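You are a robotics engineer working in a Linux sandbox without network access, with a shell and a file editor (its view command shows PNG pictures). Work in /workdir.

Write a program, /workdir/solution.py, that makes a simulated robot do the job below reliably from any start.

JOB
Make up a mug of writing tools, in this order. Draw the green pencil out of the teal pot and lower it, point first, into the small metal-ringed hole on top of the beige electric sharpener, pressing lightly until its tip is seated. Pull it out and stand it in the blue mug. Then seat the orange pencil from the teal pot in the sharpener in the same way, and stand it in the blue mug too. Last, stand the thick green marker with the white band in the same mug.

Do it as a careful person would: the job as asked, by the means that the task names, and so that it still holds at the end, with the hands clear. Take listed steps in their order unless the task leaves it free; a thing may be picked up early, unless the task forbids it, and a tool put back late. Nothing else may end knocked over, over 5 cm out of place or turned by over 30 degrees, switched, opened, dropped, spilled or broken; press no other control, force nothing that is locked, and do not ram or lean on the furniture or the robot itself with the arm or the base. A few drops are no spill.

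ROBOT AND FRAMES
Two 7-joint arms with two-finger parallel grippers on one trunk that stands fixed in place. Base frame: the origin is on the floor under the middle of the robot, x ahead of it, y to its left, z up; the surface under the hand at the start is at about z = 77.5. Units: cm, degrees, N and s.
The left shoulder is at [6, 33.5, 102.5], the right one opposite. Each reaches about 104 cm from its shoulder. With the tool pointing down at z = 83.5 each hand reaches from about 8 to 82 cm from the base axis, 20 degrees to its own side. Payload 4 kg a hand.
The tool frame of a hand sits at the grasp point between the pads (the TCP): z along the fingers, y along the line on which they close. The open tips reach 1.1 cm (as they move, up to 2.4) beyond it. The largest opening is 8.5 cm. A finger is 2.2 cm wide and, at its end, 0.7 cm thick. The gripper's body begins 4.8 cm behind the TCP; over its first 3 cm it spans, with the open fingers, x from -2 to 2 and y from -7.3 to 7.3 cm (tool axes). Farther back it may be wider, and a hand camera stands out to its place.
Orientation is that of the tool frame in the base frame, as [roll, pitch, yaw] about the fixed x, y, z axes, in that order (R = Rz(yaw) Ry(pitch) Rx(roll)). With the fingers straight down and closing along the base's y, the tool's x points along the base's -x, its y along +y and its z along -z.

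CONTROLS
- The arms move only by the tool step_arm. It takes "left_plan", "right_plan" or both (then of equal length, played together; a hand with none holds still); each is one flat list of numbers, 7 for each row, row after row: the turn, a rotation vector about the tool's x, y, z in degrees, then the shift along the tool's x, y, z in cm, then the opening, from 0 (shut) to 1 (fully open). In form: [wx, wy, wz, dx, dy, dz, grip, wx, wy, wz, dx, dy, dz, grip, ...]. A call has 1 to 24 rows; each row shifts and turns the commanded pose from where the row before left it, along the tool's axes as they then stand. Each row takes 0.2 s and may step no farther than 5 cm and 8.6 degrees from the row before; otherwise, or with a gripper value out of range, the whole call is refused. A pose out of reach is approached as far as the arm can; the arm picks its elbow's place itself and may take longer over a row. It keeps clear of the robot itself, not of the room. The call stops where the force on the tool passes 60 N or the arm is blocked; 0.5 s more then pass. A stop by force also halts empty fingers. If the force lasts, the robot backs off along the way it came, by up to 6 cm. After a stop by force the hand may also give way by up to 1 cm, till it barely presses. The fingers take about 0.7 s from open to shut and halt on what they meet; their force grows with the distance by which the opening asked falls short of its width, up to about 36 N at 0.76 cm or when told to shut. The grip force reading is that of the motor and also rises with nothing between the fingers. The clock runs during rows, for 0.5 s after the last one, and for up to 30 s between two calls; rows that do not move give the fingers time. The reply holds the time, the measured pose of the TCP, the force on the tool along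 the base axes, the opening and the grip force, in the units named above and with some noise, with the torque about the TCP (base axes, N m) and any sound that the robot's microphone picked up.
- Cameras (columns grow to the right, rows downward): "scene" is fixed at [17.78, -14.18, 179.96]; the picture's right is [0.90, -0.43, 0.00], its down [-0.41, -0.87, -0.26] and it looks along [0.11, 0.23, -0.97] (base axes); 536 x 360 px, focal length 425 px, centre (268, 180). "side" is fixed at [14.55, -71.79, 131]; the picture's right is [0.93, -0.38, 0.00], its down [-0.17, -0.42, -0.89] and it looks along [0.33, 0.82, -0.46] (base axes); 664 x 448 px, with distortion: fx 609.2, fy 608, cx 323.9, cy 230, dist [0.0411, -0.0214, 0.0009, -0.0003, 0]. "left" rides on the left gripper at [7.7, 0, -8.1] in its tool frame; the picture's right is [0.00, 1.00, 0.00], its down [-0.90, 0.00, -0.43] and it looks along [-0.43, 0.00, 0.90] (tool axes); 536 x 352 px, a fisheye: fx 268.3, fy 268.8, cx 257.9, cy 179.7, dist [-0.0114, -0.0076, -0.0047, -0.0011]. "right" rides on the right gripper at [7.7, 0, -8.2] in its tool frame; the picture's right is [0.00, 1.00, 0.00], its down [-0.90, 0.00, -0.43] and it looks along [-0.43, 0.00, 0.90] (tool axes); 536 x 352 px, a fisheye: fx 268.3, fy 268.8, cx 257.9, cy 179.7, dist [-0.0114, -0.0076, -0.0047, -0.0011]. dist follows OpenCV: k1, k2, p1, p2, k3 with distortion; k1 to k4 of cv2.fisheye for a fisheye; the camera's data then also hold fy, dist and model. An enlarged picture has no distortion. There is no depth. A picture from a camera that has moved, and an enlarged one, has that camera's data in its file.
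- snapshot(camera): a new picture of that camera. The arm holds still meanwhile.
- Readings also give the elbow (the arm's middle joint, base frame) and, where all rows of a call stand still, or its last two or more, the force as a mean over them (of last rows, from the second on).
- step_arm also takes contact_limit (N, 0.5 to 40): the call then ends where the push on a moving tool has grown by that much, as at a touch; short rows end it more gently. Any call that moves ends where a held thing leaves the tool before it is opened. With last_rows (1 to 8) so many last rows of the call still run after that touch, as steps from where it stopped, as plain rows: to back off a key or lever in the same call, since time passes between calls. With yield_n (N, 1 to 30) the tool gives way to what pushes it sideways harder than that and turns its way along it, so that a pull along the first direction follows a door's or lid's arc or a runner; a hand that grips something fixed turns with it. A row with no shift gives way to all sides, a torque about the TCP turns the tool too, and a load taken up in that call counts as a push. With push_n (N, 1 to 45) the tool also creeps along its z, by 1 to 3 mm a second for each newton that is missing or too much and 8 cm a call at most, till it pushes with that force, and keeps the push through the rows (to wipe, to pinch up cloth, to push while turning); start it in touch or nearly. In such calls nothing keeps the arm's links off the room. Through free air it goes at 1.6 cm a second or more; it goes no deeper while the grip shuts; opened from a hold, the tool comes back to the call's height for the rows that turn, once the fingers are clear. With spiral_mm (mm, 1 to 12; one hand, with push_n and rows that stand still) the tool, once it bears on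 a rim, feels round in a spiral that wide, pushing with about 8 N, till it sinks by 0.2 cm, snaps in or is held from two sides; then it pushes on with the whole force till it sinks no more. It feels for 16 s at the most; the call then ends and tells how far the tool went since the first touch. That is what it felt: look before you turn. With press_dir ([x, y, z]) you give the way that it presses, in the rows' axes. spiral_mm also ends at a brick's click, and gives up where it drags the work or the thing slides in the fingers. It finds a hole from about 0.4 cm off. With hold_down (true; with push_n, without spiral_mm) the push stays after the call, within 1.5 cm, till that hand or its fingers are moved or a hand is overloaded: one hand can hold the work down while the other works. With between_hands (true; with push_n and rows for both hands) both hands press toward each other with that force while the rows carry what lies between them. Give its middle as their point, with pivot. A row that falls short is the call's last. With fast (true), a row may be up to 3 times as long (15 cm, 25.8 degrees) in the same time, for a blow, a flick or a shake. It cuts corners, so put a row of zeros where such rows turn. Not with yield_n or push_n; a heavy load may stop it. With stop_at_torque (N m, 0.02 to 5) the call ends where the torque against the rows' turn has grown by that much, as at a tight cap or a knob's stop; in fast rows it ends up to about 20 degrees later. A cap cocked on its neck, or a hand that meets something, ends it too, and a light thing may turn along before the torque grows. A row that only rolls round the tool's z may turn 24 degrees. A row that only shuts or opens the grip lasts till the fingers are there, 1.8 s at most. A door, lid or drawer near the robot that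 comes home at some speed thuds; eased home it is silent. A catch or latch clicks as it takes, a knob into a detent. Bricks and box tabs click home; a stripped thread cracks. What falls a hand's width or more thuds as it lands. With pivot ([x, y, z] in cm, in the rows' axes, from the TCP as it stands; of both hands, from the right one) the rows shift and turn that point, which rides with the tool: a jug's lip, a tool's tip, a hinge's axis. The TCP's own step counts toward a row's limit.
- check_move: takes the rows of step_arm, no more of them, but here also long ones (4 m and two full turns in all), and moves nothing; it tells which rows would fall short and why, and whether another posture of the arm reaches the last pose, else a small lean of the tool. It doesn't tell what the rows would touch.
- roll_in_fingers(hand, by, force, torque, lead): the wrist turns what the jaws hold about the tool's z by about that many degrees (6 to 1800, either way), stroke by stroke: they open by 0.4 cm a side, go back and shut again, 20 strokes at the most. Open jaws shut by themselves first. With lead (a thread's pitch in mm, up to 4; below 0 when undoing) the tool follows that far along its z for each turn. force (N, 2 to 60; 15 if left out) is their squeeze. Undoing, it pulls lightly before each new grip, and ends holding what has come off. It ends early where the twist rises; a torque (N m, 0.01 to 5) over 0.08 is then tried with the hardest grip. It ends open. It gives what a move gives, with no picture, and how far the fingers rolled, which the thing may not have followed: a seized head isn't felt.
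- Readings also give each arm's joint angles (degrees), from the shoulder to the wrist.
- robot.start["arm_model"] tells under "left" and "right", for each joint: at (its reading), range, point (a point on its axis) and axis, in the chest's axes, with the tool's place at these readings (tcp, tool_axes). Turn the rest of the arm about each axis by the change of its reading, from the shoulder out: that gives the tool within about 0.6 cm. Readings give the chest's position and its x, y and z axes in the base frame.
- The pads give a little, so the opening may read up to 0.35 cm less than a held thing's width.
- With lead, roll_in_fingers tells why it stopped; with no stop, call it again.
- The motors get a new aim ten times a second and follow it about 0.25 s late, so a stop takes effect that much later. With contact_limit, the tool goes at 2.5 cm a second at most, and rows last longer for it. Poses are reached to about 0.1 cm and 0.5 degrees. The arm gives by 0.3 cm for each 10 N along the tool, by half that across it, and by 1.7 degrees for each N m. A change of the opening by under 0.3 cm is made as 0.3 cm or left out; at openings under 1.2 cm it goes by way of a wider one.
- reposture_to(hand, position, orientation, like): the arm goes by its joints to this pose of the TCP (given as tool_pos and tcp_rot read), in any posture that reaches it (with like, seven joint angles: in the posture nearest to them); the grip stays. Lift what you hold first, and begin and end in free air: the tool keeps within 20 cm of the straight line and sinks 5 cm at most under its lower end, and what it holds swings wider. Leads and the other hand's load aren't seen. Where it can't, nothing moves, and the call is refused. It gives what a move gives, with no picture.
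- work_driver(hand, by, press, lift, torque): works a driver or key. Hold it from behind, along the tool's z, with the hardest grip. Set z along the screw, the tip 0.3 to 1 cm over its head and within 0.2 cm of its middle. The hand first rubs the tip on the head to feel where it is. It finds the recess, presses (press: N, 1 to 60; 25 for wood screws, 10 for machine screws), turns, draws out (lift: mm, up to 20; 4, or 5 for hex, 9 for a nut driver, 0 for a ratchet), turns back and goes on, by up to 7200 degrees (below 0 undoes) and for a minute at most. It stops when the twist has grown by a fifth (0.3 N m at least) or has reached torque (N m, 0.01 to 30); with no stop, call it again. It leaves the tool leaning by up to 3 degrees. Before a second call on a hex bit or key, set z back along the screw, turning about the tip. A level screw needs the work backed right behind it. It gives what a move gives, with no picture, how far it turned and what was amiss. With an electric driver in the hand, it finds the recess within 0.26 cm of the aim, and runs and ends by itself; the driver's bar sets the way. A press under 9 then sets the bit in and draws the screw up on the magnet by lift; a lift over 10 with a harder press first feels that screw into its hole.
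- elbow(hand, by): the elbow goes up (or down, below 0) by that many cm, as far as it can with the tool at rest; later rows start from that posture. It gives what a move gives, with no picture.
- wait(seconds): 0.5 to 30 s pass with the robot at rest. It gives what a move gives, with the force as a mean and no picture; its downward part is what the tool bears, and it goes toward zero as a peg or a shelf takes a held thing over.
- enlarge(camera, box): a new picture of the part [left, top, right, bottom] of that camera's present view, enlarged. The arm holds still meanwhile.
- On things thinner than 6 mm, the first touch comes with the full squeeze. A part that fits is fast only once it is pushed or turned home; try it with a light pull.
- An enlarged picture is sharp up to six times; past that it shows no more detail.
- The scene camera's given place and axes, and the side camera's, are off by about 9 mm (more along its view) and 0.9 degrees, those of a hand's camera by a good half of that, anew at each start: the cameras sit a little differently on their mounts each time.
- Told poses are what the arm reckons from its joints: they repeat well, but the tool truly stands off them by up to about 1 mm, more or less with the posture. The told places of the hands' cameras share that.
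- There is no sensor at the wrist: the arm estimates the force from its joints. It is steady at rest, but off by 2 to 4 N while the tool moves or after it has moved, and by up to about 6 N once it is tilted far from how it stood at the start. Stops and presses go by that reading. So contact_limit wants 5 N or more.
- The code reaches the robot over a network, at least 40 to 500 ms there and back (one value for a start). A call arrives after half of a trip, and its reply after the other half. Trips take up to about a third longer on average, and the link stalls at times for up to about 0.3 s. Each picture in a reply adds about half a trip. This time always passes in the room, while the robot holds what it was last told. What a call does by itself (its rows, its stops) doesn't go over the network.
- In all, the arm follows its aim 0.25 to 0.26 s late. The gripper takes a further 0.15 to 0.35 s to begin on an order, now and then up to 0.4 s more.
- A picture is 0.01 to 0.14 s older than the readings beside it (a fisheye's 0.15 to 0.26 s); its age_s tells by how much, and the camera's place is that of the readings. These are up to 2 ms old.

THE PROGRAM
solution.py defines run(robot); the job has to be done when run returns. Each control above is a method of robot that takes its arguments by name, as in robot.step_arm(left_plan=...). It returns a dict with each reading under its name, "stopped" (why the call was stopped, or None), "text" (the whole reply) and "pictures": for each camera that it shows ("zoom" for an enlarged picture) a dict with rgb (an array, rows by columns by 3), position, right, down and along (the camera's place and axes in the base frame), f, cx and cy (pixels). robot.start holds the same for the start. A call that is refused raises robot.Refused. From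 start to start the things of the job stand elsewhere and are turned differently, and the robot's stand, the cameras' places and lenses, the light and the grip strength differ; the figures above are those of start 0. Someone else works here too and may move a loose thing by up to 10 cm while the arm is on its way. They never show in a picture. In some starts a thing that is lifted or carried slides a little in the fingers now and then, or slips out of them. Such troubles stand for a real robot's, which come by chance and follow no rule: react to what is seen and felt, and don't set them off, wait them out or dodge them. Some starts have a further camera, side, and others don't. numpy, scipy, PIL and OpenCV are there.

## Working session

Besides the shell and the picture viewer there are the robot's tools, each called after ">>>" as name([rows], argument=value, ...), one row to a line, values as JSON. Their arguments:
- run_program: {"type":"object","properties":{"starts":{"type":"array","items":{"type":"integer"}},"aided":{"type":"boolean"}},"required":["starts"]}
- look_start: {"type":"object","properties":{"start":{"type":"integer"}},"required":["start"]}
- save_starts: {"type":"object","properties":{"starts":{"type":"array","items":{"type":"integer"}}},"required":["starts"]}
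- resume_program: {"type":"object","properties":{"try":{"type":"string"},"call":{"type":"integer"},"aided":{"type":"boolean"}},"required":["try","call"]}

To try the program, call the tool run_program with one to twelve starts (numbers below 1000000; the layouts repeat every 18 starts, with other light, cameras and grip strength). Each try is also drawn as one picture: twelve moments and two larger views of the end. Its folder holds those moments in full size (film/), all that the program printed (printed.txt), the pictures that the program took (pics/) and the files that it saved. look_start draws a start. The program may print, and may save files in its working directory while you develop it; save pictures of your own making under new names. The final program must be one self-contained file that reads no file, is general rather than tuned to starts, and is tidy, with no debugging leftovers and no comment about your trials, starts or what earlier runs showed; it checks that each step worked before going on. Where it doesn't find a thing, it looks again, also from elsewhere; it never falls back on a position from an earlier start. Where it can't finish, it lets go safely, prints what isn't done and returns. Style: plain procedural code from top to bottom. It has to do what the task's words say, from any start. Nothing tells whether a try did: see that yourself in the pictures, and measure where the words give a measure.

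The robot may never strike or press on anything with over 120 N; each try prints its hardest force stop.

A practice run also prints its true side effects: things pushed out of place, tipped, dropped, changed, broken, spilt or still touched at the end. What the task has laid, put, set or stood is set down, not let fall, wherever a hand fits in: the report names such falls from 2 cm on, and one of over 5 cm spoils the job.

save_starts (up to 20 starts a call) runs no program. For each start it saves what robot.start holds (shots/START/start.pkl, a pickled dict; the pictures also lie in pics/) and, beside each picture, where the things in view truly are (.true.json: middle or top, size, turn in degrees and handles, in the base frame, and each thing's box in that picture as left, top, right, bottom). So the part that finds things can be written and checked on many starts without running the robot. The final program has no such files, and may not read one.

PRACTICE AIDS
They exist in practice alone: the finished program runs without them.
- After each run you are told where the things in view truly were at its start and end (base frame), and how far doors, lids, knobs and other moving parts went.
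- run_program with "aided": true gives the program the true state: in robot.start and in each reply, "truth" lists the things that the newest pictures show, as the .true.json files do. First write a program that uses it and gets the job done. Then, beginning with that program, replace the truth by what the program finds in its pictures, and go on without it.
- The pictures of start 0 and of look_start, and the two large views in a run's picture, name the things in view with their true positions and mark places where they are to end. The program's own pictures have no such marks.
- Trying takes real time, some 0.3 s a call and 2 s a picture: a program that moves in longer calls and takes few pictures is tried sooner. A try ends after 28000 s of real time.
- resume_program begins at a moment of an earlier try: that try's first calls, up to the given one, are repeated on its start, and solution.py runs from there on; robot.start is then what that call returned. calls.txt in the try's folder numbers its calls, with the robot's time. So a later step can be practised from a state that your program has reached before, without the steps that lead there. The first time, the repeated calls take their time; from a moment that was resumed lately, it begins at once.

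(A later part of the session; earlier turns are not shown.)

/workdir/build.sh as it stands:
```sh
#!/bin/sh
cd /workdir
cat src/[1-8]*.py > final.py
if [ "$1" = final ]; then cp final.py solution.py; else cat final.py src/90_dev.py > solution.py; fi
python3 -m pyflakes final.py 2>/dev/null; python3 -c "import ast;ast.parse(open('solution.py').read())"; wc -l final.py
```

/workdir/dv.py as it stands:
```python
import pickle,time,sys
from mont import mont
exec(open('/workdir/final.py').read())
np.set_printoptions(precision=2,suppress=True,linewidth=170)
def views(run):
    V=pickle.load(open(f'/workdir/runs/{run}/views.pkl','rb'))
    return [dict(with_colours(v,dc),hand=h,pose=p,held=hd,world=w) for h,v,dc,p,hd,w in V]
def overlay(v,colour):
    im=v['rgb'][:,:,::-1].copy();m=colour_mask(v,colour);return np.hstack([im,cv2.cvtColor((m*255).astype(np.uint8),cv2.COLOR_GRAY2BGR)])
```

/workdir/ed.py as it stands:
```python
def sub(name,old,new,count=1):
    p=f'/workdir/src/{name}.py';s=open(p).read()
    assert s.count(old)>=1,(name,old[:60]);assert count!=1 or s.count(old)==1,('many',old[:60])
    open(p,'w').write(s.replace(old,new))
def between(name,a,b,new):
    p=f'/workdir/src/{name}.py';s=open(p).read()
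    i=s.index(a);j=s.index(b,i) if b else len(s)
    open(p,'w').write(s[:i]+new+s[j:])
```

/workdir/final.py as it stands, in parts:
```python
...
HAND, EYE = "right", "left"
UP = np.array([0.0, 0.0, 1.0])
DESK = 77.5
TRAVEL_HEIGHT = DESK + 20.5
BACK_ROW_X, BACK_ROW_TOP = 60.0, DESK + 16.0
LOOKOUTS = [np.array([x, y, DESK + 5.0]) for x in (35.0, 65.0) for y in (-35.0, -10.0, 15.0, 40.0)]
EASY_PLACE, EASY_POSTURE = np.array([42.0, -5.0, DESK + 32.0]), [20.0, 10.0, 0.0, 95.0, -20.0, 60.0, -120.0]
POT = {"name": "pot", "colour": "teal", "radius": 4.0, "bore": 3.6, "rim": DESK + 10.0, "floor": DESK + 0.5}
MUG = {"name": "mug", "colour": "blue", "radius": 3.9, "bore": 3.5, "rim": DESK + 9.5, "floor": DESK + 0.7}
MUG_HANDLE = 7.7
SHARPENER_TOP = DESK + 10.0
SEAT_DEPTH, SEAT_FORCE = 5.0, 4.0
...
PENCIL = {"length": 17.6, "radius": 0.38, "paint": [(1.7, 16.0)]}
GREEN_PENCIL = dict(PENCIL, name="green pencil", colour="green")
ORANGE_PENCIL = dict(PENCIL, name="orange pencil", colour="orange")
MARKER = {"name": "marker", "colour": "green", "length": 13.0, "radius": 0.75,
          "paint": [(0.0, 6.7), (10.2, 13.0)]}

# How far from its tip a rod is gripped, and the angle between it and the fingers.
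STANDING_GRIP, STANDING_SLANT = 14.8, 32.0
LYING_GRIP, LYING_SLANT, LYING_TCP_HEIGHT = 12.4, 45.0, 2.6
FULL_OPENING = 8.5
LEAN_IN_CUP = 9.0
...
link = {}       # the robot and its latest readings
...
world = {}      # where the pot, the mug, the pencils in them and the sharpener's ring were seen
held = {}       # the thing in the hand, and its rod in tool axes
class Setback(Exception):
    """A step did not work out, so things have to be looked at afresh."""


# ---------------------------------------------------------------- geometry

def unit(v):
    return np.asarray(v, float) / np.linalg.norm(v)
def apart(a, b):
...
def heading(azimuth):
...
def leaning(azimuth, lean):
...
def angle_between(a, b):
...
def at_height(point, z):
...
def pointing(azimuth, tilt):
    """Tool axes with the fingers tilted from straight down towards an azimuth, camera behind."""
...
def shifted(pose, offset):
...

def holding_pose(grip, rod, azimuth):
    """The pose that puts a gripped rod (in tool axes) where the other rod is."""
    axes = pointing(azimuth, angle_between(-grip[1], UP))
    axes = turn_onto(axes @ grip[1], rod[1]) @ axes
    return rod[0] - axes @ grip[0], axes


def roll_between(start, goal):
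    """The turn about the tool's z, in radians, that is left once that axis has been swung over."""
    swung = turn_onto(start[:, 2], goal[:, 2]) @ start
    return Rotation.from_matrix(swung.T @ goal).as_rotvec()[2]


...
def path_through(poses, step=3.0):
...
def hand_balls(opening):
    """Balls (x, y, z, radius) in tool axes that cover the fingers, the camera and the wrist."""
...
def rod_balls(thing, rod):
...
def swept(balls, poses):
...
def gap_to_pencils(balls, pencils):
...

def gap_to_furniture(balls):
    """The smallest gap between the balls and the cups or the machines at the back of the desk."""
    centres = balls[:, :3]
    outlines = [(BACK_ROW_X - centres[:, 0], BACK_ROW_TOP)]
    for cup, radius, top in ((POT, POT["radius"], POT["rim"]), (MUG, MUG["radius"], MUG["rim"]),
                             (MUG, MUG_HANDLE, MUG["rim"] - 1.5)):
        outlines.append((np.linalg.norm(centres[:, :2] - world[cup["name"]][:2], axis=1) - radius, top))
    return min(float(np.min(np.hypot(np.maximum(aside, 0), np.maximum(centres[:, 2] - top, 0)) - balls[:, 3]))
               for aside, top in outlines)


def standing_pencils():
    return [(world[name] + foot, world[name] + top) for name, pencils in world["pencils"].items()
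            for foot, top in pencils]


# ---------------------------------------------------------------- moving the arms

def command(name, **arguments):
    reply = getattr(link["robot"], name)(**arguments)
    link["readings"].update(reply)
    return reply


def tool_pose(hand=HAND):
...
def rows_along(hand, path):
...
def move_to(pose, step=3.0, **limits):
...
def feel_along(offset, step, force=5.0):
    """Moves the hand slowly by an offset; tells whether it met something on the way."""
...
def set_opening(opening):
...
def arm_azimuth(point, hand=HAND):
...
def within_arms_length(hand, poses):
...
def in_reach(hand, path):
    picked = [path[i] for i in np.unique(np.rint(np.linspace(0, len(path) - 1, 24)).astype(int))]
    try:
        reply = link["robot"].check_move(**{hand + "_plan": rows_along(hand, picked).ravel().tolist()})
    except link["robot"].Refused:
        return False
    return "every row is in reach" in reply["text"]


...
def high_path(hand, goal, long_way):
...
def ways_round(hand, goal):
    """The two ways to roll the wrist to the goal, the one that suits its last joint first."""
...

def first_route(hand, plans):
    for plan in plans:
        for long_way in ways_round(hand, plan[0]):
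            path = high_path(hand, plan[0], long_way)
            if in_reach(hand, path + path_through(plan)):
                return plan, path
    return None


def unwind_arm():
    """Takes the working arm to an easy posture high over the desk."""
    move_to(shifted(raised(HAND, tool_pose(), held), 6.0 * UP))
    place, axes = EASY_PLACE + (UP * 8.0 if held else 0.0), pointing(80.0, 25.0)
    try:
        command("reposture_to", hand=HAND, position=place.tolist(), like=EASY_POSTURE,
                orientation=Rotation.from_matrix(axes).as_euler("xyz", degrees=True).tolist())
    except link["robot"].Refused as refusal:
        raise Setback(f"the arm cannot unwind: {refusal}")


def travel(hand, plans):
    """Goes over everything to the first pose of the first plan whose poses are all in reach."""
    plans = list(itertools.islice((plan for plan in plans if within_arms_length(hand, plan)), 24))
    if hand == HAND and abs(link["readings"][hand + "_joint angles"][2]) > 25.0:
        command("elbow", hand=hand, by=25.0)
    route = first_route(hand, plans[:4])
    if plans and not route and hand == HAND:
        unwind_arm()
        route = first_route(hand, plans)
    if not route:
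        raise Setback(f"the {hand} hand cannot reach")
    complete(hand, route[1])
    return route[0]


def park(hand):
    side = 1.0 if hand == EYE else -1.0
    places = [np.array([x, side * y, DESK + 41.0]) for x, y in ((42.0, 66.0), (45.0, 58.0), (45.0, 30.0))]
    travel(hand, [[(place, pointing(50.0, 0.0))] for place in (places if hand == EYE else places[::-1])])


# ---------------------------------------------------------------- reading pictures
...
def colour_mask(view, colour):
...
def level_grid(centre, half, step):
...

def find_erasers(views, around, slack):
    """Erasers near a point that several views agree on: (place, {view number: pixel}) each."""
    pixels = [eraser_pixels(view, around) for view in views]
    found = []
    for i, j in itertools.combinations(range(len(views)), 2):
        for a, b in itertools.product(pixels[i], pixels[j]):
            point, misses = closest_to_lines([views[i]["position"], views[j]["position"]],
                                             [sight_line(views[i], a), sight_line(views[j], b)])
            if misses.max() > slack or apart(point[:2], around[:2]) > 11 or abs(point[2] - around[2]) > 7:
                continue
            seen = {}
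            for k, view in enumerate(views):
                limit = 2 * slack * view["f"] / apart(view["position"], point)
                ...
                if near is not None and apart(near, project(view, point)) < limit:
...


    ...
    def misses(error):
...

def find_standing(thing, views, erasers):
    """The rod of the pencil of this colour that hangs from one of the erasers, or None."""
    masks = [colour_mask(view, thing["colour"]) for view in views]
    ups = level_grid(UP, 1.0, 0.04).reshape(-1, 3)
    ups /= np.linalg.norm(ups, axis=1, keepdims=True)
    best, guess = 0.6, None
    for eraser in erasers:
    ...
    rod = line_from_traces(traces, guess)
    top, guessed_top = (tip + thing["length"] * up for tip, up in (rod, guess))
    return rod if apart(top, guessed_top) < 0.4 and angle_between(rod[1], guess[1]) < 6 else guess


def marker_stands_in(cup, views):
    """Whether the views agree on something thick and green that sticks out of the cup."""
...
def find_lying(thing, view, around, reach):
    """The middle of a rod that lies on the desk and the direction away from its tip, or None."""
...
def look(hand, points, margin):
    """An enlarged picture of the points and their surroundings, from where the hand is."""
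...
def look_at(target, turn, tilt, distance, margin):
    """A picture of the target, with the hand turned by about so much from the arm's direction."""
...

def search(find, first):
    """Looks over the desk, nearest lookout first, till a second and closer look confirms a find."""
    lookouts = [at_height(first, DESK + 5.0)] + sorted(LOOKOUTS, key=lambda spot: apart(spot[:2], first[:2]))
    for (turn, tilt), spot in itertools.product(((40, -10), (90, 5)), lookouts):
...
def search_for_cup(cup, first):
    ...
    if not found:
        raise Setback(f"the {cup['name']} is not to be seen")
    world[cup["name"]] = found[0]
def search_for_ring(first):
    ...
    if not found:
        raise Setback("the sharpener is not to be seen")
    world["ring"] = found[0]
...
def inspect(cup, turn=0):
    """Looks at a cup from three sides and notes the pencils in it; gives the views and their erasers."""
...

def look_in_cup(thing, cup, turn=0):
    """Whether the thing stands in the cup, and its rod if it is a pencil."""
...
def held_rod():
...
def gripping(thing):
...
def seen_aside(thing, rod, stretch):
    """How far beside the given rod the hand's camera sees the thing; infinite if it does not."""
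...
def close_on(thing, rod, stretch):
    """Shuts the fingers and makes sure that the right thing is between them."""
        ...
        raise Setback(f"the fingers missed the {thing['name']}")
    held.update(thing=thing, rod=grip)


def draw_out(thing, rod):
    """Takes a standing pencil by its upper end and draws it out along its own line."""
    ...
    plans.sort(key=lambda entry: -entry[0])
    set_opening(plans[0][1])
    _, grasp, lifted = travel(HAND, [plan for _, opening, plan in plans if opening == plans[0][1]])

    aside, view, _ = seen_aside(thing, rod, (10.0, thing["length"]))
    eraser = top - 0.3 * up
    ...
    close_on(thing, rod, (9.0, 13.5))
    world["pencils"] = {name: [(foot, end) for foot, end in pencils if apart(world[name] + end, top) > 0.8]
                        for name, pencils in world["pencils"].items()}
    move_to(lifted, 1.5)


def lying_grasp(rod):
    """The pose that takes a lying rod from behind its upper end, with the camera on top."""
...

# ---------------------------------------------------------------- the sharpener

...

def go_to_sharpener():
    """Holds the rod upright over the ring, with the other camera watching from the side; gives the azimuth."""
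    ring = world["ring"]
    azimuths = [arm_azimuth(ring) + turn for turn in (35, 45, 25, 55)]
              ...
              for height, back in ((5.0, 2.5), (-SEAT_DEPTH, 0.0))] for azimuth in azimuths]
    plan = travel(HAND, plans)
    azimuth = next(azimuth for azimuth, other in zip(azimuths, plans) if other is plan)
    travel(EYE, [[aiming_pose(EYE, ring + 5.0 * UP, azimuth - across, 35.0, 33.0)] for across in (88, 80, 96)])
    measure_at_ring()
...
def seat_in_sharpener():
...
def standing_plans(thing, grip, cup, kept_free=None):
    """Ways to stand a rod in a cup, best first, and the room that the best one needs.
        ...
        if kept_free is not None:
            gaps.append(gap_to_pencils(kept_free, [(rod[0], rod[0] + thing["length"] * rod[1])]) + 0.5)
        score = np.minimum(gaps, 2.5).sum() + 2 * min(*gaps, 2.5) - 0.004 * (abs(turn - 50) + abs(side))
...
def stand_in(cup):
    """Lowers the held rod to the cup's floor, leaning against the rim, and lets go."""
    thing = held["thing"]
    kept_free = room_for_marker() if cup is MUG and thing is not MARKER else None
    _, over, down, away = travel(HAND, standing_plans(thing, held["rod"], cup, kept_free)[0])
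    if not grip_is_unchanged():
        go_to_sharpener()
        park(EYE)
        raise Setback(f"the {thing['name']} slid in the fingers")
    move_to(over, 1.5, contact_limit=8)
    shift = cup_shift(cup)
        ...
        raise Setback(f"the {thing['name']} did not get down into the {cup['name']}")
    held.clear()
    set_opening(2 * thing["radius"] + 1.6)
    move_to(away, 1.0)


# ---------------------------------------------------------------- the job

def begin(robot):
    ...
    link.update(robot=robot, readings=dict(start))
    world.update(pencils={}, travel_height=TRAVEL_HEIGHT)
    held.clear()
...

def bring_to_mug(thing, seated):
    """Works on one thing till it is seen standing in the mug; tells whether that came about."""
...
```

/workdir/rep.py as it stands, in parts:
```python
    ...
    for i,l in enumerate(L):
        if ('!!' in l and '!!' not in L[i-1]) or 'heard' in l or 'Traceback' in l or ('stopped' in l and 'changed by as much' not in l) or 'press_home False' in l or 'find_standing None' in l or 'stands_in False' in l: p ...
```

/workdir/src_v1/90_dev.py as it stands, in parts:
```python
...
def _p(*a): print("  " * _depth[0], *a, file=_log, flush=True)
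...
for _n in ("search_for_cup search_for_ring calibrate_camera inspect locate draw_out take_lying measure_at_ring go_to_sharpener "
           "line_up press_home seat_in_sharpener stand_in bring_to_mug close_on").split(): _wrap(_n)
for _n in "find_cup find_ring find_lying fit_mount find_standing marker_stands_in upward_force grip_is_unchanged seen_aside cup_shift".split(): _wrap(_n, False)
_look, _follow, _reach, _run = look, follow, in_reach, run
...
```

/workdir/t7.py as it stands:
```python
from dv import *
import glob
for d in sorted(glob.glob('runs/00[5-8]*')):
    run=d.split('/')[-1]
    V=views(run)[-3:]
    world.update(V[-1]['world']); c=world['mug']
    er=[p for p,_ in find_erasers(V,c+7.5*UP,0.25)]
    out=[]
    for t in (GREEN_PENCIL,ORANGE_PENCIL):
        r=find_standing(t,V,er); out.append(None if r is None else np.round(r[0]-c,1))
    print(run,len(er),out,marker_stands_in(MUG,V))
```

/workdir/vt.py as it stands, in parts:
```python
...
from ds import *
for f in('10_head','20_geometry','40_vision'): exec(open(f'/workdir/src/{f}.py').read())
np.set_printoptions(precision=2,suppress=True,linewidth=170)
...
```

```bash
cd /workdir && python3 - <<'E'
from ed import *

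# ---- head
sub('10_head','LYING_GRIP, LYING_SLANT, LYING_TCP_HEIGHT = 12.4, 45.0, 2.6\nFULL_OPENING = 8.5',
 'LYING_GRIP, LYING_SLANT = 12.4, 45.0\nFULL_OPENING, FINGER_REACH, FINGER_WIDTH = 8.5, 2.4, 2.2')
sub('10_head','''          "paint": [(0.0, 6.7), (10.2, 13.0)]}
''','''          "paint": [(0.0, 6.7), (10.2, 13.0)]}
JOB = [GREEN_PENCIL, ORANGE_PENCIL, MARKER]
''')
sub('10_head','''    """A step did not work out, so things have to be looked at afresh."""
''','''    """A step did not work out, so things have to be looked at afresh."""


class NotFound(Setback):
    """A thing was looked for all over the desk in vain."""
''')

# ---- geometry
sub('20_geometry','''def holding_pose(grip, rod, azimuth):''','''def ends(thing, rod):
    return rod[0], rod[0] + thing["length"] * rod[1]


def lying_at(thing, middle, up):
    return middle - up * thing["length"] / 2, up


def holding_pose(grip, rod, azimuth):''')
sub('20_geometry','''def roll_between(start, goal):''','''def level_axes(gripped_up, up):
    """Tool axes that turn a gripped rod to a direction, with the hand on top and the fingers closing level."""
    closing = -np.sign(gripped_up[0]) * unit(np.cross(UP, up))
    return Rotation.align_vectors([up, closing], [gripped_up, [0.0, 1.0, 0.0]])[0].as_matrix()


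def fingertip_drop(axes):
    """How far the shut fingers reach below the TCP."""
    return FINGER_REACH * -axes[2, 2] + FINGER_WIDTH / 2 * abs(axes[2, 0])


def lying_grasp(rod, along=LYING_GRIP, slant=LYING_SLANT):
    """The pose that takes a lying rod from above; with a slant over 0 the camera is on the side of the tip."""
    axes, point = level_axes(-leaning(0.0, slant), rod[1]), rod[0] + along * rod[1]
    return at_height(point, max(DESK + 0.12, point[2] - 1.0) + fingertip_drop(axes)), axes


def roll_between(start, goal):''')
between('20_geometry','def gap_to_furniture','def standing_pencils','''def gap_to_block(balls, aside, top):
    """The smallest gap between the balls and a block on the desk that they stand aside of by so much."""
    return float(np.min(np.hypot(np.maximum(aside, 0), np.maximum(balls[:, 2] - top, 0)) - balls[:, 3]))


def gap_to_cups(balls):
    outlines = ((POT, POT["radius"], POT["rim"]), (MUG, MUG["radius"], MUG["rim"]), (MUG, MUG_HANDLE, MUG["rim"] - 1.5))
    return min(gap_to_block(balls, np.linalg.norm(balls[:, :2] - world[cup["name"]][:2], axis=1) - radius, top)
               for cup, radius, top in outlines)


def gap_to_machines(balls):
    return gap_to_block(balls, BACK_ROW_X - balls[:, 0], BACK_ROW_TOP)


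def gap_to_furniture(balls):
    return min(gap_to_cups(balls), gap_to_machines(balls))


''')
sub('20_geometry','''def standing_pencils():
    return [(world[name] + foot, world[name] + top) for name, pencils in world["pencils"].items()
            for foot, top in pencils]''','''def standing_pencils():
    return [(world[name] + foot, world[name] + top) for name, pencils in world["pencils"].items()
            for foot, top in pencils]


def forget_pencil(top):
    world["pencils"] = {name: [(foot, end) for foot, end in pencils if apart(world[name] + end, top) > 0.8]
                        for name, pencils in world["pencils"].items()}''')

# ---- arms
sub('30_arms','''    reply = getattr(link["robot"], name)(**arguments)
''','''    try:
        reply = getattr(link["robot"], name)(**arguments)
    except link["robot"].Refused as refusal:
        raise Setback(f"{name} was refused: {refusal}")
''')
between('30_arms','''    try:
        command("reposture_to"''','def travel','''    command("reposture_to", hand=HAND, position=place.tolist(), like=EASY_POSTURE,
            orientation=Rotation.from_matrix(axes).as_euler("xyz", degrees=True).tolist())


''')
sub('30_arms','''        reply = link["robot"].check_move(**{hand + "_plan": rows_along(hand, picked).ravel().tolist()})''','''        reply = link["robot"].check_move(**{hand + "_plan": rows_along(hand, picked).ravel().tolist()})''')
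between('30_arms','def park',None,'''def park(hand):
    side = 1.0 if hand == EYE else -1.0
    places = [np.array([x, side * y, DESK + 41.0]) for x, y in ((42.0, 66.0), (45.0, 58.0), (45.0, 30.0))]
    if apart(tool_pose(hand)[0], places[0]) > 2.0:
        travel(hand, [[(place, pointing(50.0, 0.0))] for place in (places if hand == EYE else places[::-1])])
''')

# ---- vision
sub('40_vision','''def find_erasers(views, around, slack):''','''def find_erasers(views, around, slack, reach=11.0):''')
sub('40_vision','''            if misses.max() > slack or apart(point[:2], around[:2]) > 11 or abs(point[2] - around[2]) > 7:''',
'''            if misses.max() > slack or apart(point[:2], around[:2]) > reach or abs(point[2] - around[2]) > 0.65 * reach:''')
sub('40_vision','''def find_standing(thing, views, erasers):
    """The rod of the pencil of this colour that hangs from one of the erasers, or None."""
    masks = [colour_mask(view, thing["colour"]) for view in views]
    ups = level_grid(UP, 1.0, 0.04).reshape(-1, 3)
    ups /= np.linalg.norm(ups, axis=1, keepdims=True)
''','''def find_pencil(thing, views, erasers, most_lean):
    """The rod of the pencil of this colour that ends in one of the erasers, or None."""
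    masks = [colour_mask(view, thing["colour"]) for view in views]
    heights = np.arange(1.0, np.cos(np.radians(most_lean)), -2e-4)
    ups = heading(137.508 * np.arange(len(heights))) * np.sqrt(1 - heights[:, None] ** 2) + heights[:, None] * UP
''')
sub('40_vision','''    top, guessed_top = (tip + thing["length"] * up for tip, up in (rod, guess))
    return rod if apart(top, guessed_top) < 0.4 and angle_between(rod[1], guess[1]) < 6 else guess''',
'''    agrees = apart(ends(thing, rod)[1], ends(thing, guess)[1]) < 0.4 and angle_between(rod[1], guess[1]) < 6
    return rod if agrees else guess''')

# ---- looking
sub('50_looking','''        raise Setback(f"the {cup['name']} is not to be seen")''','''        raise NotFound(f"the {cup['name']} is not to be seen")''')
sub('50_looking','''        raise Setback("the sharpener is not to be seen")''','''        raise NotFound("the sharpener is not to be seen")''')
between('50_looking','def look_in_cup',None,'''def find_in_cup(thing, cup, views, erasers):
    """Whether the thing stands in the cup, and its rod if it is a pencil."""
    if thing is MARKER:
        return cup is MUG and marker_stands_in(cup, views), None
    rod = find_pencil(thing, views, erasers, 45.0)
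    inside = rod is not None and apart(rod[0][:2], world[cup["name"]][:2]) < cup["radius"] + 1.0
    return inside and rod[0][2] < cup["floor"] + 2.0, rod


def missing_from_mug():
    sight = inspect(MUG)
    return [thing for thing in JOB if not find_in_cup(thing, MUG, *sight)[0]]


def measure_pencil_near(thing, spot):
    """The rod of a pencil near the spot, however it lies or leans, or None."""
    try:
        views = [look_at(at_height(spot, DESK + 6.0), turn, tilt, 36.0, 17.0)
                 for turn, tilt in ((15, 22), (50, -5), (95, 22))]
    except Setback:
        return None
    erasers = find_erasers(views, at_height(spot, DESK + 11.0), 0.3, 20.0)
    return find_pencil(thing, views, [point for point, _ in erasers], 150.0)


def search_desk(thing, near):
    """The rod of a thing that is in neither cup, or None."""
    found = search(lambda *where: find_lying(thing, *where), near)
    flat = lying_at(thing, *found) if found else None
    if thing is MARKER:
        return flat
    for spot in [found[0]] if found else [near] + lookouts_from(near)[:4]:
        rod = measure_pencil_near(thing, spot)
        if rod:
            return rod
    return flat


def locate(thing, cups, near):
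    """Where the thing is: the cup that it stands in (None if in neither) and its rod."""
    for turn in (0, 18):
        for cup in cups:
            inside, rod = find_in_cup(thing, cup, *inspect(cup, turn))
            if inside:
                return cup, rod
        rod = search_desk(thing, near)
        if rod:
            return None, rod
        cups = (MUG, POT)
    raise NotFound(f"the {thing['name']} is not to be seen")
''')
sub('50_looking','''def search(find, first):''','''def lookouts_from(place):
    return sorted(LOOKOUTS, key=lambda spot: apart(spot[:2], place[:2]))


def search(find, first):''')
sub('50_looking','''[at_height(first, DESK + 5.0)] + sorted(LOOKOUTS, key=lambda spot: apart(spot[:2], first[:2]))''','''[at_height(first, DESK + 5.0)] + lookouts_from(first)''')

# ---- steps
sub('60_steps','''    held.update(thing=thing, rod=grip)
''','''    held.update(thing=thing, rod=grip)
    forget_pencil(ends(thing, rod)[1])
    world["travel_height"] = TRAVEL_HEIGHT
''')
sub('60_steps','''    world["pencils"] = {name: [(foot, end) for foot, end in pencils if apart(world[name] + end, top) > 0.8]
                        for name, pencils in world["pencils"].items()}
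''','')
between('60_steps','def lying_grasp','# ---------------------------------------------------------------- the sharpener','''def lying_plan(rod, grip):
    grasp = lying_grasp(rod, *grip)
    return [shifted(grasp, 6.0 * UP), grasp, shifted(grasp, 1.5 * UP)]


def lying_grips(thing, rod, opening):
    """Grips (distance from the tip, slant) that have room on a lying rod, best first.

    The working grip comes first where it fits; with any other the rod has to be laid out afresh.
    """
    working, grips = (LYING_GRIP, LYING_SLANT), []
    pencils = [pencil for pencil in standing_pencils() if apart(pencil[1], ends(thing, rod)[1]) > 0.8]
    for grip in [working, *itertools.product(np.arange(2.5, thing["length"] - 1.4, 1.5), (90, -90, 60, -60, 115, -115))]:
        plan = lying_plan(rod, grip)
        balls = swept(hand_balls(opening), plan)
        gap, back = min(gap_to_pencils(balls, pencils), gap_to_cups(balls), 1.5), min(gap_to_machines(balls), 1.5)
        if gap < -0.5 or (grip is working and back < -0.5):
            continue
        place, axes = plan[1]
        score = gap + 0.3 * back + 6.0 * (grip is working) - 2.0 * axes[2, 2] + 0.1 * (place[2] - place[0] * (back < 0))
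        score -= 0.03 * abs(grip[0] - thing["length"] / 2) + 2.0 * sum(apart(place, other) < 2.0 for other in world["tried"])
        grips.append((score, grip))
    return [grip for _, grip in sorted(grips, key=lambda entry: -entry[0])]


def look_again(thing, rod):
    """The lying rod as it is seen from close by."""
    if max(end[2] for end in ends(thing, rod)) > DESK + thing["radius"] + 1.0:
        if seen_aside(thing, rod, (0.0, thing["length"]))[0] < 0.7:
            return rod
    else:
        middle = np.mean(ends(thing, rod), axis=0)
        found = find_lying(thing, look(HAND, ends(thing, rod), 3.0), middle, 2.0)
        if found and apart(found[0], middle) < 1.0 and abs(found[1] @ rod[1]) > 0.99:
            return lying_at(thing, found[0], found[1] * np.sign(found[1] @ rod[1]))
    raise Setback(f"the {thing['name']} is not where it was")


def take_lying(thing, rod):
    """Picks up a rod that lies on the desk or on other things; tells whether the grip is fit for work."""
    opening = 2 * thing["radius"] + 2.6
    grips = lying_grips(thing, rod, opening)
    plans = [lying_plan(rod, grip) for grip in grips]
    set_opening(opening)
    grip = grips[travel(HAND, plans)]
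    world["tried"].append(lying_grasp(rod, *grip)[0])
    rod = look_again(thing, rod)
    move_to(shifted(lying_grasp(rod, *grip), 1.0 * UP), 0.5, contact_limit=6)
    if feel_along(-1.0 * UP, 0.2):
        move_to(shifted(tool_pose(), 0.2 * UP))
    close_on(thing, rod, (0.0, thing["length"]))
    world["tried"].clear()
    fit = grip == (LYING_GRIP, LYING_SLANT)
    move_to(shifted(tool_pose(), 1.5 * (UP + fit * rod[1])), 0.7)
    return fit


def release(away):
    opening = 2 * held["thing"]["radius"] + 1.6
    held.clear()
    set_opening(opening)
    move_to(away, 1.0)


def lay_down():
    """Lays the held rod on a free part of the desk, turned to suit the working grip; gives the place."""
    thing, (tip, up), plans = held["thing"], held["rod"], []
    for x, y, turn in itertools.product((47.0, 50.0, 53.0), (0.0, 8.0, 16.0, 24.0), (0, 15, 30)):
        middle = np.array([x, world["pot"][1] + y, DESK + thing["radius"]])
        rod = lying_at(thing, middle, -heading(arm_azimuth(middle) + turn))
        axes = level_axes(up, rod[1])
        place = rod[0] - axes @ tip
        down = (at_height(place, max(place[2], DESK + 0.1 + fingertip_drop(axes))), axes)
        balls = np.vstack([swept(hand_balls(4.0), [down, *lying_plan(rod, ())]), rod_balls(thing, rod)])
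        gap = min(gap_to_pencils(balls, standing_pencils()), gap_to_furniture(balls))
        plans.append((gap, [shifted(down, 4.0 * UP), down]))
    plans = [plan for _, plan in sorted(plans, key=lambda entry: -entry[0])]
    over, down = plans[travel(HAND, plans)]
    feel_along(down[0] - tool_pose()[0], 0.3)
    middle = np.mean(ends(thing, held_rod()), axis=0)
    release(over)
    return middle


''')
sub('30_arms','''def first_route(hand, plans):
    for plan in plans:
        for long_way in ways_round(hand, plan[0]):
            path = high_path(hand, plan[0], long_way)
            if in_reach(hand, path + path_through(plan)):
                return plan, path
    return None''','''def first_route(hand, numbered_plans):
    for number, plan in numbered_plans:
        for long_way in ways_round(hand, plan[0]):
            path = high_path(hand, plan[0], long_way)
            if in_reach(hand, path + path_through(plan)):
                return number, path
    return None''')
sub('30_arms','''    """Goes over everything to the first pose of the first plan whose poses are all in reach."""
    plans = list(itertools.islice((plan for plan in plans if within_arms_length(hand, plan)), 24))''',
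'''    """Goes over everything to the start of the first plan whose poses are all in reach; gives its number."""
    plans = [(number, plan) for number, plan in enumerate(plans) if within_arms_length(hand, plan)][:24]''')
sub('60_steps','''    set_opening(plans[0][1])
    _, grasp, lifted = travel(HAND, [plan for _, opening, plan in plans if opening == plans[0][1]])
''','''    set_opening(plans[0][1])
    plans = [plan for _, opening, plan in plans if opening == plans[0][1]]
    _, grasp, lifted = plans[travel(HAND, plans)]
''')
sub('60_steps','''    plan = travel(HAND, plans)
    azimuth = next(azimuth for azimuth, other in zip(azimuths, plans) if other is plan)
''','''    azimuth = azimuths[travel(HAND, plans)]
''')
sub('60_steps','''    _, over, down, away = travel(HAND, standing_plans(thing, held["rod"], cup, kept_free)[0])
''','''    plans, _ = standing_plans(thing, held["rod"], cup, kept_free)
    _, over, down, away = plans[travel(HAND, plans)]
''')
sub('60_steps','''    held.clear()
    set_opening(2 * thing["radius"] + 1.6)
    move_to(away, 1.0)


# ---------------------------------------------------------------- the job''','''    release(away)


# ---------------------------------------------------------------- the job''')
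sub('60_steps','''        go_to_sharpener()
        park(EYE)
''','''        go_to_sharpener()
''')
sub('60_steps','''    thing = held["thing"]
    kept_free =''','''    park(EYE)
    thing = held["thing"]
    kept_free =''')
sub('60_steps','''gap_to_pencils(kept_free, [(rod[0], rod[0] + thing["length"] * rod[1])])''','''gap_to_pencils(kept_free, [ends(thing, rod)])''')
sub('60_steps','world.update(pencils={}, travel_height=TRAVEL_HEIGHT)','world.update(pencils={}, tried=[], travel_height=TRAVEL_HEIGHT)')
between('60_steps','def bring_to_mug',None,'''def bring_to_mug(thing, seated, cups):
    """Works on one thing, first sought in these cups, till it is seen standing in the mug or hope is gone."""
    near, lost = world["pot"], 0
    for _ in range(16):
        try:
            if not held:
                park(EYE)
                cup, rod = locate(thing, cups, near)
                if cup is MUG and thing in seated:
                    return True
                if angle_between(rod[1], UP) < 40.0:
                    draw_out(thing, rod)
                elif not take_lying(thing, rod):
                    cups, near = [], lay_down()
                    continue
            if thing not in seated:
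                seat_in_sharpener()
                seated.append(thing)
            stand_in(MUG)
            cups, near = [MUG], world["mug"]
        except Setback as setback:
            print(f"{thing['name']}: {setback}")
            lost += isinstance(setback, NotFound)
            if held and not gripping(thing):
                cups, near = [POT, MUG], held_rod()[0]
                world["travel_height"] = SHARPENER_TOP - SEAT_DEPTH + PENCIL["length"] + 1.5
                held.clear()
            if lost > 1:
                break
    return False


def persist(step, tries=3):
    """Tries a step till it goes through; tells whether it did."""
    for _ in range(tries):
        try:
            step()
            return True
        except Setback as setback:
            print(setback)
    return False


def clear_away():
    """Puts down what is still in the hand and takes both hands out of the way."""
    park(EYE)
    if held and gripping(held["thing"]):
        lay_down()
    held.clear()
    park(HAND)


def run(robot):
    begin(robot)
    to_do, seated = list(JOB), [MARKER]
    if persist(survey):
        while to_do and bring_to_mug(to_do[0], seated, [POT]):
            to_do.pop(0)
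    if not to_do:
        persist(lambda: to_do.extend(missing_from_mug()))
        to_do = [thing for thing in to_do if not bring_to_mug(thing, seated, [MUG, POT])]
    persist(clear_away)
    for thing in to_do:
        print(f"Not done: the {thing['name']} is not " + ("in the mug." if thing in seated else "sharpened or in the mug."))
    if not to_do:
        print("Both pencils were seated in the sharpener, and all three things stand in the mug.")
''')
sub('90_dev','find_standing marker_stands_in','find_pencil marker_stands_in missing_from_mug measure_pencil_near lying_grips')
sub('90_dev','stand_in bring_to_mug close_on','stand_in bring_to_mug close_on lay_down search_desk look_again')
E
./build.sh; sed -i 's/find_standing None/find_pencil None/' rep.py; sed -i 's/find_standing(t,V,er)/find_pencil(t,V,er,45.0)/' t7.py; python3 t7.py | head -20; awk 'length>120' final.py
```

```text
1271 final.py
005_start5 3 [array([ 0.8,  0.5, -8.9]), array([-0.1, -1.2, -8.7])] True
006_start13 1 [array([-1.4,  0.4, -8.7]), None] False
006_start15 3 [array([ 0.7,  1.4, -8.7]), array([-1.1,  0.1, -8.6])] True
006_start2 2 [array([-1.7,  0. , -8.8]), array([-0.3, -1.6, -8.8])] True
006_start3 2 [array([ 0.9,  1. , -8.8]), array([ 1.5, -0.8, -8.7])] True
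006_start6 1 [array([-1.4,  0.1, -8.9]), None] False
006_start9 2 [array([-1.2,  0.6, -8.7]), array([-1.1, -1.2, -8.7])] True
007_start1014 2 [array([-1.8,  1.6, -9. ]), array([-0.6, -1.1, -9. ])] True
007_start2029 2 [array([-1.4, -0.2, -8.6]), array([ 0.7, -1.7, -8.7])] True
007_start3026 2 [array([-1.4,  0.2, -8.9]), array([-0.5, -0.9, -8.8])] True
007_start4042 2 [array([-1.4,  0.1, -8.9]), array([-0.1, -1.8, -8.8])] True
008_start5012 2 [array([-0.9, -0.3, -8.7]), array([-0. , -1.6, -8.7])] True
008_start5015 2 [array([-1. ,  0.1, -8.7]), array([-0.2, -1.5, -8.7])] True
008_start5016 2 [array([-1.2, -0.4, -8.8]), array([-0.7, -1.5, -8.8])] True
008_start5018 2 [array([-1.2, -0.5, -8.8]), array([ 0.1, -1.1, -8.7])] True
008_start5020 2 [array([-1.2, -0. , -8.8]), array([-0.2, -1.1, -8.7])] True
008_start5021 2 [array([-1.1, -0.2, -8.7]), array([-0.3, -1.5, -8.7])] True
    for grip in [working, *itertools.product(np.arange(2.5, thing["length"] - 1.4, 1.5), (90, -90, 60, -60, 115, -115))]:
        score -= 0.03 * abs(grip[0] - thing["length"] / 2) + 2.0 * sum(apart(place, other) < 2.0 for other in world["tried"])
        print(f"Not done: the {thing['name']} is not " + ("in the mug." if thing in seated else "sharpened or in the mug."))
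```

```bash
cd /workdir && cat > src/95_inject.py <<'E'


import random
_rng = random.Random(); _drops = [0]; _follow2, _begin, _lay = follow, begin, lay_down
_truth = {}; _quiet = [False]
def begin(robot):
    _begin(robot); _rng.seed(int(robot.start["pictures"]["scene"]["rgb"].sum()) + SEED)
def lay_down():
    _quiet[0] = True
    try: return _lay()
    finally: _quiet[0] = False
def follow(hand, path, **k):
    if hand == HAND and held and not k and len(path) > 12 and _drops[0] < MOST and not _quiet[0] and _rng.random() < CHANCE:
        xs = [i for i in range(1, len(path) - 3) if path[i][0][2] > 97 and XLO < path[i][0][0] < XHI]
        if xs:
            i = _rng.choice(xs); _drops[0] += 1
            rows = rows_along(hand, path[:i + 3]); rows[i:, 6] = 0.35
            for f in range(0, len(rows), 24): command("step_arm", right_plan=rows[f:f + 24].ravel().tolist())
            set_opening(0.0); command("wait", seconds=2.0)
            _p("INJECTED DROP", held["thing"]["name"], path[i][0])
            return "test drop"
    return _follow2(hand, path, **k)
SEED, MOST, CHANCE, XLO, XHI = 1, 4, 0.7, 0, 60
E
cat > build.sh <<'E'
#!/bin/sh
cd /workdir
cat src/[1-8]*.py > final.py
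case "$1" in
 final) cp final.py solution.py;;
 inject) cat final.py src/90_dev.py src/95_inject.py > solution.py;;
 *) cat final.py src/90_dev.py > solution.py;;
esac
python3 -m pyflakes final.py 2>/dev/null; python3 -c "import ast;ast.parse(open('solution.py').read())"; wc -l final.py
E
cat > rep.py <<'E'
import sys,glob,re,os
for d in sorted(glob.glob(f'/workdir/runs/{sys.argv[1]}*')):
    if not os.path.exists(d+'/dev.txt'):
        print('==',d.split('/')[-1],open(d+'/printed.txt').read().strip().replace('\n',' / ')[:900]);continue
    L=open(d+'/dev.txt').read().split('\n')
    print('==',d.split('/')[-1],'looks',sum(' look ' in l for l in L),'unreach',sum('unreachable' in l for l in L),'presses',sum('-> press_home' in l for l in L),'|',open(d+'/printed.txt').read().strip().split('\n')[-1][:70])
    for i,l in enumerate(L):
        s=l.strip()
        if ('!!' in l and '!!' not in L[i-1] and 'test drop' not in l) or 'INJECTED' in l or 'Traceback' in l or 'press_home False' in l or '## repos' in l or s.startswith('-> search_desk') or s.startswith('-> lay_down') or s.startswith('-> take_lying'): print('  ',i+1,s[:170])
E
./build.sh inject
```

```text
1271 final.py
```

>>> run_program(starts=[3,4,6], aided=true)

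```text
start 3: the program ran to its end; ended at 3171 s after 2921 calls; force stops 1, the hardest at 60 N; side effects: pencil was dropped, not set down; pencil was dropped, not set down; picture: runs/009_start3/film.png
truly, at the start (base frame, cm): pencil middle [38.7, -7.0, 86.7], turned -36.0 degrees; pencil sharpener hole top [70.0, -3.0, 82.5], turned -90.0 degrees; mug blue top [33.1, 29.9, 78.2], turned -102.0 degrees; pencil middle [38.7, -3.0, 86.7], turned 36.0 degrees; marker middle [34.0, -15.5, 78.2], turned 180.0 degrees; pencil middle [35.0, -1.8, 86.7], turned 108.0 degrees; time card middle [50.5, -22.5, 77.5], turned -87.0 degrees; pencil middle [35.0, -8.2, 86.7], turned -108.0 degrees; pencil middle [32.6, -5.0, 86.7], turned 180.0 degrees; mug middle [32.7, 28.1, 82.2], turned -102.0 degrees; store receipt middle [50.5, 20.5, 77.5], turned -88.0 degrees; index card middle [50.5, 6.5, 77.5], turned -90.0 degrees; adding machine clear key middle [63.4, -37.4, 80.2], slid to -0.0 (shut 0.0, open 0.3); pencil middle [46.8, -43.0, 77.8], turned 2.0 degrees; teal pencil pot middle [36.0, -5.0, 82.5], turned 180.0 degrees; pencil middle [50.2, -43.0, 77.8], turned 178.0 degrees
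truly, at the end (base frame, cm): pencil middle [35.1, 32.3, 86.9], turned -60.0 degrees; pencil sharpener hole top [70.1, -3.3, 82.5], turned -89.0 degrees; mug blue top [33.1, 29.9, 78.2], turned -102.0 degrees; pencil middle [72.1, 4.5, 77.8], turned 102.0 degrees; marker middle [34.0, -15.5, 78.2], turned 180.0 degrees; pencil middle [35.0, -8.2, 86.7], turned -109.0 degrees; out tray middle [34.0, 74.0, 79.0], turned 0.0 degrees; time card middle [50.5, -22.5, 77.5], turned -87.0 degrees; pencil middle [32.7, -4.9, 86.7], turned 179.0 degrees; thick envelope middle [53.0, 69.0, 77.8], turned -94.0 degrees; pencil middle [46.8, -43.0, 77.8], turned 2.0 degrees; pencil middle [50.2, -43.0, 77.8], turned 178.0 degrees; adding machine clear key middle [63.4, -37.4, 80.2], slid to -0.0 (shut 0.0, open 0.3); pen middle [53.2, -43.0, 77.9], turned 0.0 degrees; pencil middle [35.1, -1.8, 86.7], turned 107.0 degrees; adding machine zero key middle [63.4, -40.5, 80.2], slid to -0.0 (shut 0.0, open 0.3)
truly, parts that move: adding machine clear key slides from 0 (shut) to 3 (open) mm: -0 at the start, -0 to -0 on the way, -0 at the end; adding machine one key slides from 0 (shut) to 3 (open) mm: -0 at the start, -0 to -0 on the way, -0 at the end; adding machine zero key slides from 0 (shut) to 3 (open) mm: -0 at the start, -0 to -0 on the way, -0 at the end; adding machine two key slides from 0 (shut) to 3 (open) mm: -0 at the start, -0 to -0 on the way, -0 at the end; seal embosser lever turns from 0 (shut) to 11 (open) degrees: -0 at the start, -0 to -0 on the way, -0 at the end; adding machine four key slides from 0 (shut) to 3 (open) mm: -0 at the start, -0 to -0 on the way, -0 at the end; adding machine seven key slides from 0 (shut) to 3 (open) mm: -0 at the start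, -0 to -0 on the way, -0 at the end; hole punch lever turns from 0 (shut) to 11 (open) degrees: -0 at the start, -0 to -0 on the way, -0 at the end
green pencil: test drop
green pencil: test drop
orange pencil: test drop
orange pencil: test drop
orange pencil: the right hand fell short
orange pencil: the right hand fell short
orange pencil: the orange pencil is not where it was
orange pencil: the orange pencil is not where it was
orange pencil: the orange pencil is not where it was
orange pencil: stopped in row 16 (right hand): the force on the tool passed its limit at 60 N (the readings are from after the stop); the commanded pose is now the measured one
orange pencil: the orange pencil is not where it was
orange pencil: the orange pencil is not where it was
orange pencil: the orange pencil is not to be seen
orange pencil: the orange pencil is not to be seen
Not done: the orange pencil is not sharpened or in the mug.
Not done: the marker is not in the mug.

start 4: the program ran to its end; ended at 1357 s after 992 calls; force stops 0; side effects: pencil was dropped, not set down; picture: runs/009_start4/film.png
truly, at the start (base frame, cm): pencil middle [38.7, -7.0, 86.7], turned -36.0 degrees; pencil sharpener hole top [70.0, -3.0, 82.5], turned -90.0 degrees; mug blue top [36.9, 7.7, 78.2], turned -167.0 degrees; pencil middle [38.7, -3.0, 86.7], turned 36.0 degrees; marker middle [34.0, -15.5, 78.2], turned 180.0 degrees; pencil middle [35.0, -1.8, 86.7], turned 108.0 degrees; mug middle [35.2, 7.3, 82.2], turned -167.0 degrees; pencil middle [32.6, -5.0, 86.7], turned 180.0 degrees; time card middle [50.5, -22.5, 77.5], turned -87.0 degrees; pencil middle [35.0, -8.2, 86.7], turned -108.0 degrees; index card middle [50.5, 6.5, 77.5], turned -90.0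 degrees; store receipt middle [50.5, 20.5, 77.5], turned -88.0 degrees; teal pencil pot middle [36.0, -5.0, 82.5], turned 180.0 degrees; adding machine clear key middle [63.4, -37.4, 80.2], slid to -0.0 (shut 0.0, open 0.3); pencil middle [46.8, -43.0, 77.8], turned 2.0 degrees; pencil middle [50.2, -43.0, 77.8], turned 178.0 degrees
truly, at the end (base frame, cm): pencil middle [27.8, 7.9, 83.3], turned 40.0 degrees; pencil sharpener hole top [70.0, -3.0, 82.5], turned -90.0 degrees; mug blue top [36.9, 7.7, 78.2], turned -167.0 degrees; pencil middle [38.9, -3.3, 86.7], turned 35.0 degrees; marker middle [34.0, -15.5, 78.2], turned 180.0 degrees; pencil middle [34.9, -8.1, 86.7], turned -109.0 degrees; out tray middle [34.0, 74.0, 79.0], turned 0.0 degrees; time card middle [50.5, -22.5, 77.5], turned -87.0 degrees; pencil middle [32.7, -5.0, 86.7], turned 179.0 degrees; thick envelope middle [53.0, 69.0, 77.8], turned -94.0 degrees; pencil middle [46.8, -43.0, 77.8], turned 2.0 degrees; pencil middle [50.2, -43.0, 77.8], turned 178.0 degrees; adding machine clear key middle [63.4, -37.4, 80.2], slid to -0.0 (shut 0.0, open 0.3); pen middle [53.2, -43.0, 77.9], turned 0.0 degrees; pencil middle [35.1, -1.8, 86.7], turned 107.0 degrees; adding machine zero key middle [63.4, -40.5, 80.2], slid to -0.0 (shut 0.0, open 0.3)
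truly, parts that move: adding machine clear key slides from 0 (shut) to 3 (open) mm: -0 at the start, -0 to -0 on the way, -0 at the end; adding machine one key slides from 0 (shut) to 3 (open) mm: -0 at the start, -0 to -0 on the way, -0 at the end; adding machine zero key slides from 0 (shut) to 3 (open) mm: -0 at the start, -0 to -0 on the way, -0 at the end; adding machine two key slides from 0 (shut) to 3 (open) mm: -0 at the start, -0 to -0 on the way, -0 at the end; seal embosser lever turns from 0 (shut) to 11 (open) degrees: -0 at the start, -0 to -0 on the way, -0 at the end; adding machine four key slides from 0 (shut) to 3 (open) mm: -0 at the start, -0 to -0 on the way, -0 at the end; adding machine seven key slides from 0 (shut) to 3 (open) mm: -0 at the start, -0 to -0 on the way, -0 at the end; hole punch lever turns from 0 (shut) to 11 (open) degrees: -0 at the start, -0 to -0 on the way, -0 at the end
green pencil: test drop
green pencil: the green pencil is not where it was
green pencil: the green pencil is not where it was
green pencil: test drop
green pencil: the fingers missed the green pencil
green pencil: test drop
green pencil: the fingers missed the green pencil
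green pencil: the fingers missed the green pencil
green pencil: stopped in row 4 (right hand): the force on the tool changed by as much as was asked; the commanded pose now lies on the row's line, as far along as the tool got
green pencil: test drop
green pencil: the green pencil is not where it was
green pencil: the green pencil is not where it was
green pencil: the green pencil is not where it was
Not done: the green pencil is not in the mug.
Not done: the orange pencil is not sharpened or in the mug.
Not done: the marker is not in the mug.

start 6: the program ran to its end; ended at 910 s after 747 calls; force stops 0; side effects: pencil was dropped, not set down; picture: runs/009_start6/film.png
truly, at the start (base frame, cm): pencil middle [38.7, -7.0, 86.7], turned -36.0 degrees; pencil sharpener hole top [70.0, -3.0, 82.5], turned -90.0 degrees; mug blue top [37.2, 38.5, 78.2], turned -37.0 degrees; pencil middle [38.7, -3.0, 86.7], turned 36.0 degrees; marker middle [34.0, -15.5, 78.2], turned 180.0 degrees; pencil middle [35.0, -8.2, 86.7], turned -108.0 degrees; time card middle [50.5, -22.5, 77.5], turned -87.0 degrees; gift certificate middle [50.5, -8.0, 77.5], turned -92.0 degrees; pencil middle [32.6, -5.0, 86.7], turned 180.0 degrees; pencil middle [35.0, -1.8, 86.7], turned 108.0 degrees; teal pencil pot middle [36.0, -5.0, 82.5], turned 180.0 degrees; pencil sharpener middle [70.0, -3.0, 82.5], turned -90.0 degrees; adding machine clear key middle [63.4, -37.4, 80.2], slid to -0.0 (shut 0.0, open 0.3); time stamp clock middle [75.5, -19.0, 85.5], turned -90.0 degrees; adding machine one key middle [66.4, -37.4, 80.9], slid to -0.0 (shut 0.0, open 0.3); adding machine four key middle [69.4, -37.4, 81.6], slid to -0.0 (shut 0.0, open 0.3)
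truly, at the end (base frame, cm): pencil middle [39.5, 40.6, 86.9], turned -75.0 degrees; pencil sharpener hole top [70.0, -3.0, 82.5], turned -90.0 degrees; mug blue top [37.2, 38.5, 78.2], turned -37.0 degrees; pencil middle [35.2, 40.8, 86.9], turned 18.0 degrees; marker middle [35.7, 36.7, 84.7], turned 84.0 degrees; pencil middle [34.9, -8.1, 86.7], turned -109.0 degrees; out tray middle [34.0, 74.0, 79.0], turned 0.0 degrees; thick envelope middle [53.0, 69.0, 77.8], turned -94.0 degrees; time card middle [50.5, -22.5, 77.5], turned -87.0 degrees; pencil middle [32.6, -4.9, 86.7], turned 180.0 degrees; pencil middle [46.8, -43.0, 77.8], turned 2.0 degrees; pencil middle [50.2, -43.0, 77.8], turned 178.0 degrees; adding machine clear key middle [63.4, -37.4, 80.2], slid to -0.0 (shut 0.0, open 0.3); pen middle [53.2, -43.0, 77.9], turned 0.0 degrees; pencil middle [35.0, -1.7, 86.7], turned 108.0 degrees; adding machine zero key middle [63.4, -40.5, 80.2], slid to -0.0 (shut 0.0, open 0.3)
truly, parts that move: adding machine clear key slides from 0 (shut) to 3 (open) mm: -0 at the start, -0 to -0 on the way, -0 at the end; adding machine one key slides from 0 (shut) to 3 (open) mm: -0 at the start, -0 to -0 on the way, -0 at the end; adding machine four key slides from 0 (shut) to 3 (open) mm: -0 at the start, -0 to -0 on the way, -0 at the end; adding machine zero key slides from 0 (shut) to 3 (open) mm: -0 at the start, -0 to -0 on the way, -0 at the end; seal embosser lever turns from 0 (shut) to 11 (open) degrees: -0 at the start, -0 to -0 on the way, -0 at the end; adding machine seven key slides from 0 (shut) to 3 (open) mm: -0 at the start, -0 to -0 on the way, -0 at the end; hole punch lever turns from 0 (shut) to 11 (open) degrees: -0 at the start, -0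 to -0 on the way, -0 at the end; stapler lever turns from 0 (shut) to 11 (open) degrees: -0 at the start, -0 to -0 on the way, -0 at the end
green pencil: test drop
green pencil: test drop
green pencil: test drop
green pencil: test drop
Both pencils were seated in the sharpener, and all three things stand in the mug.
```

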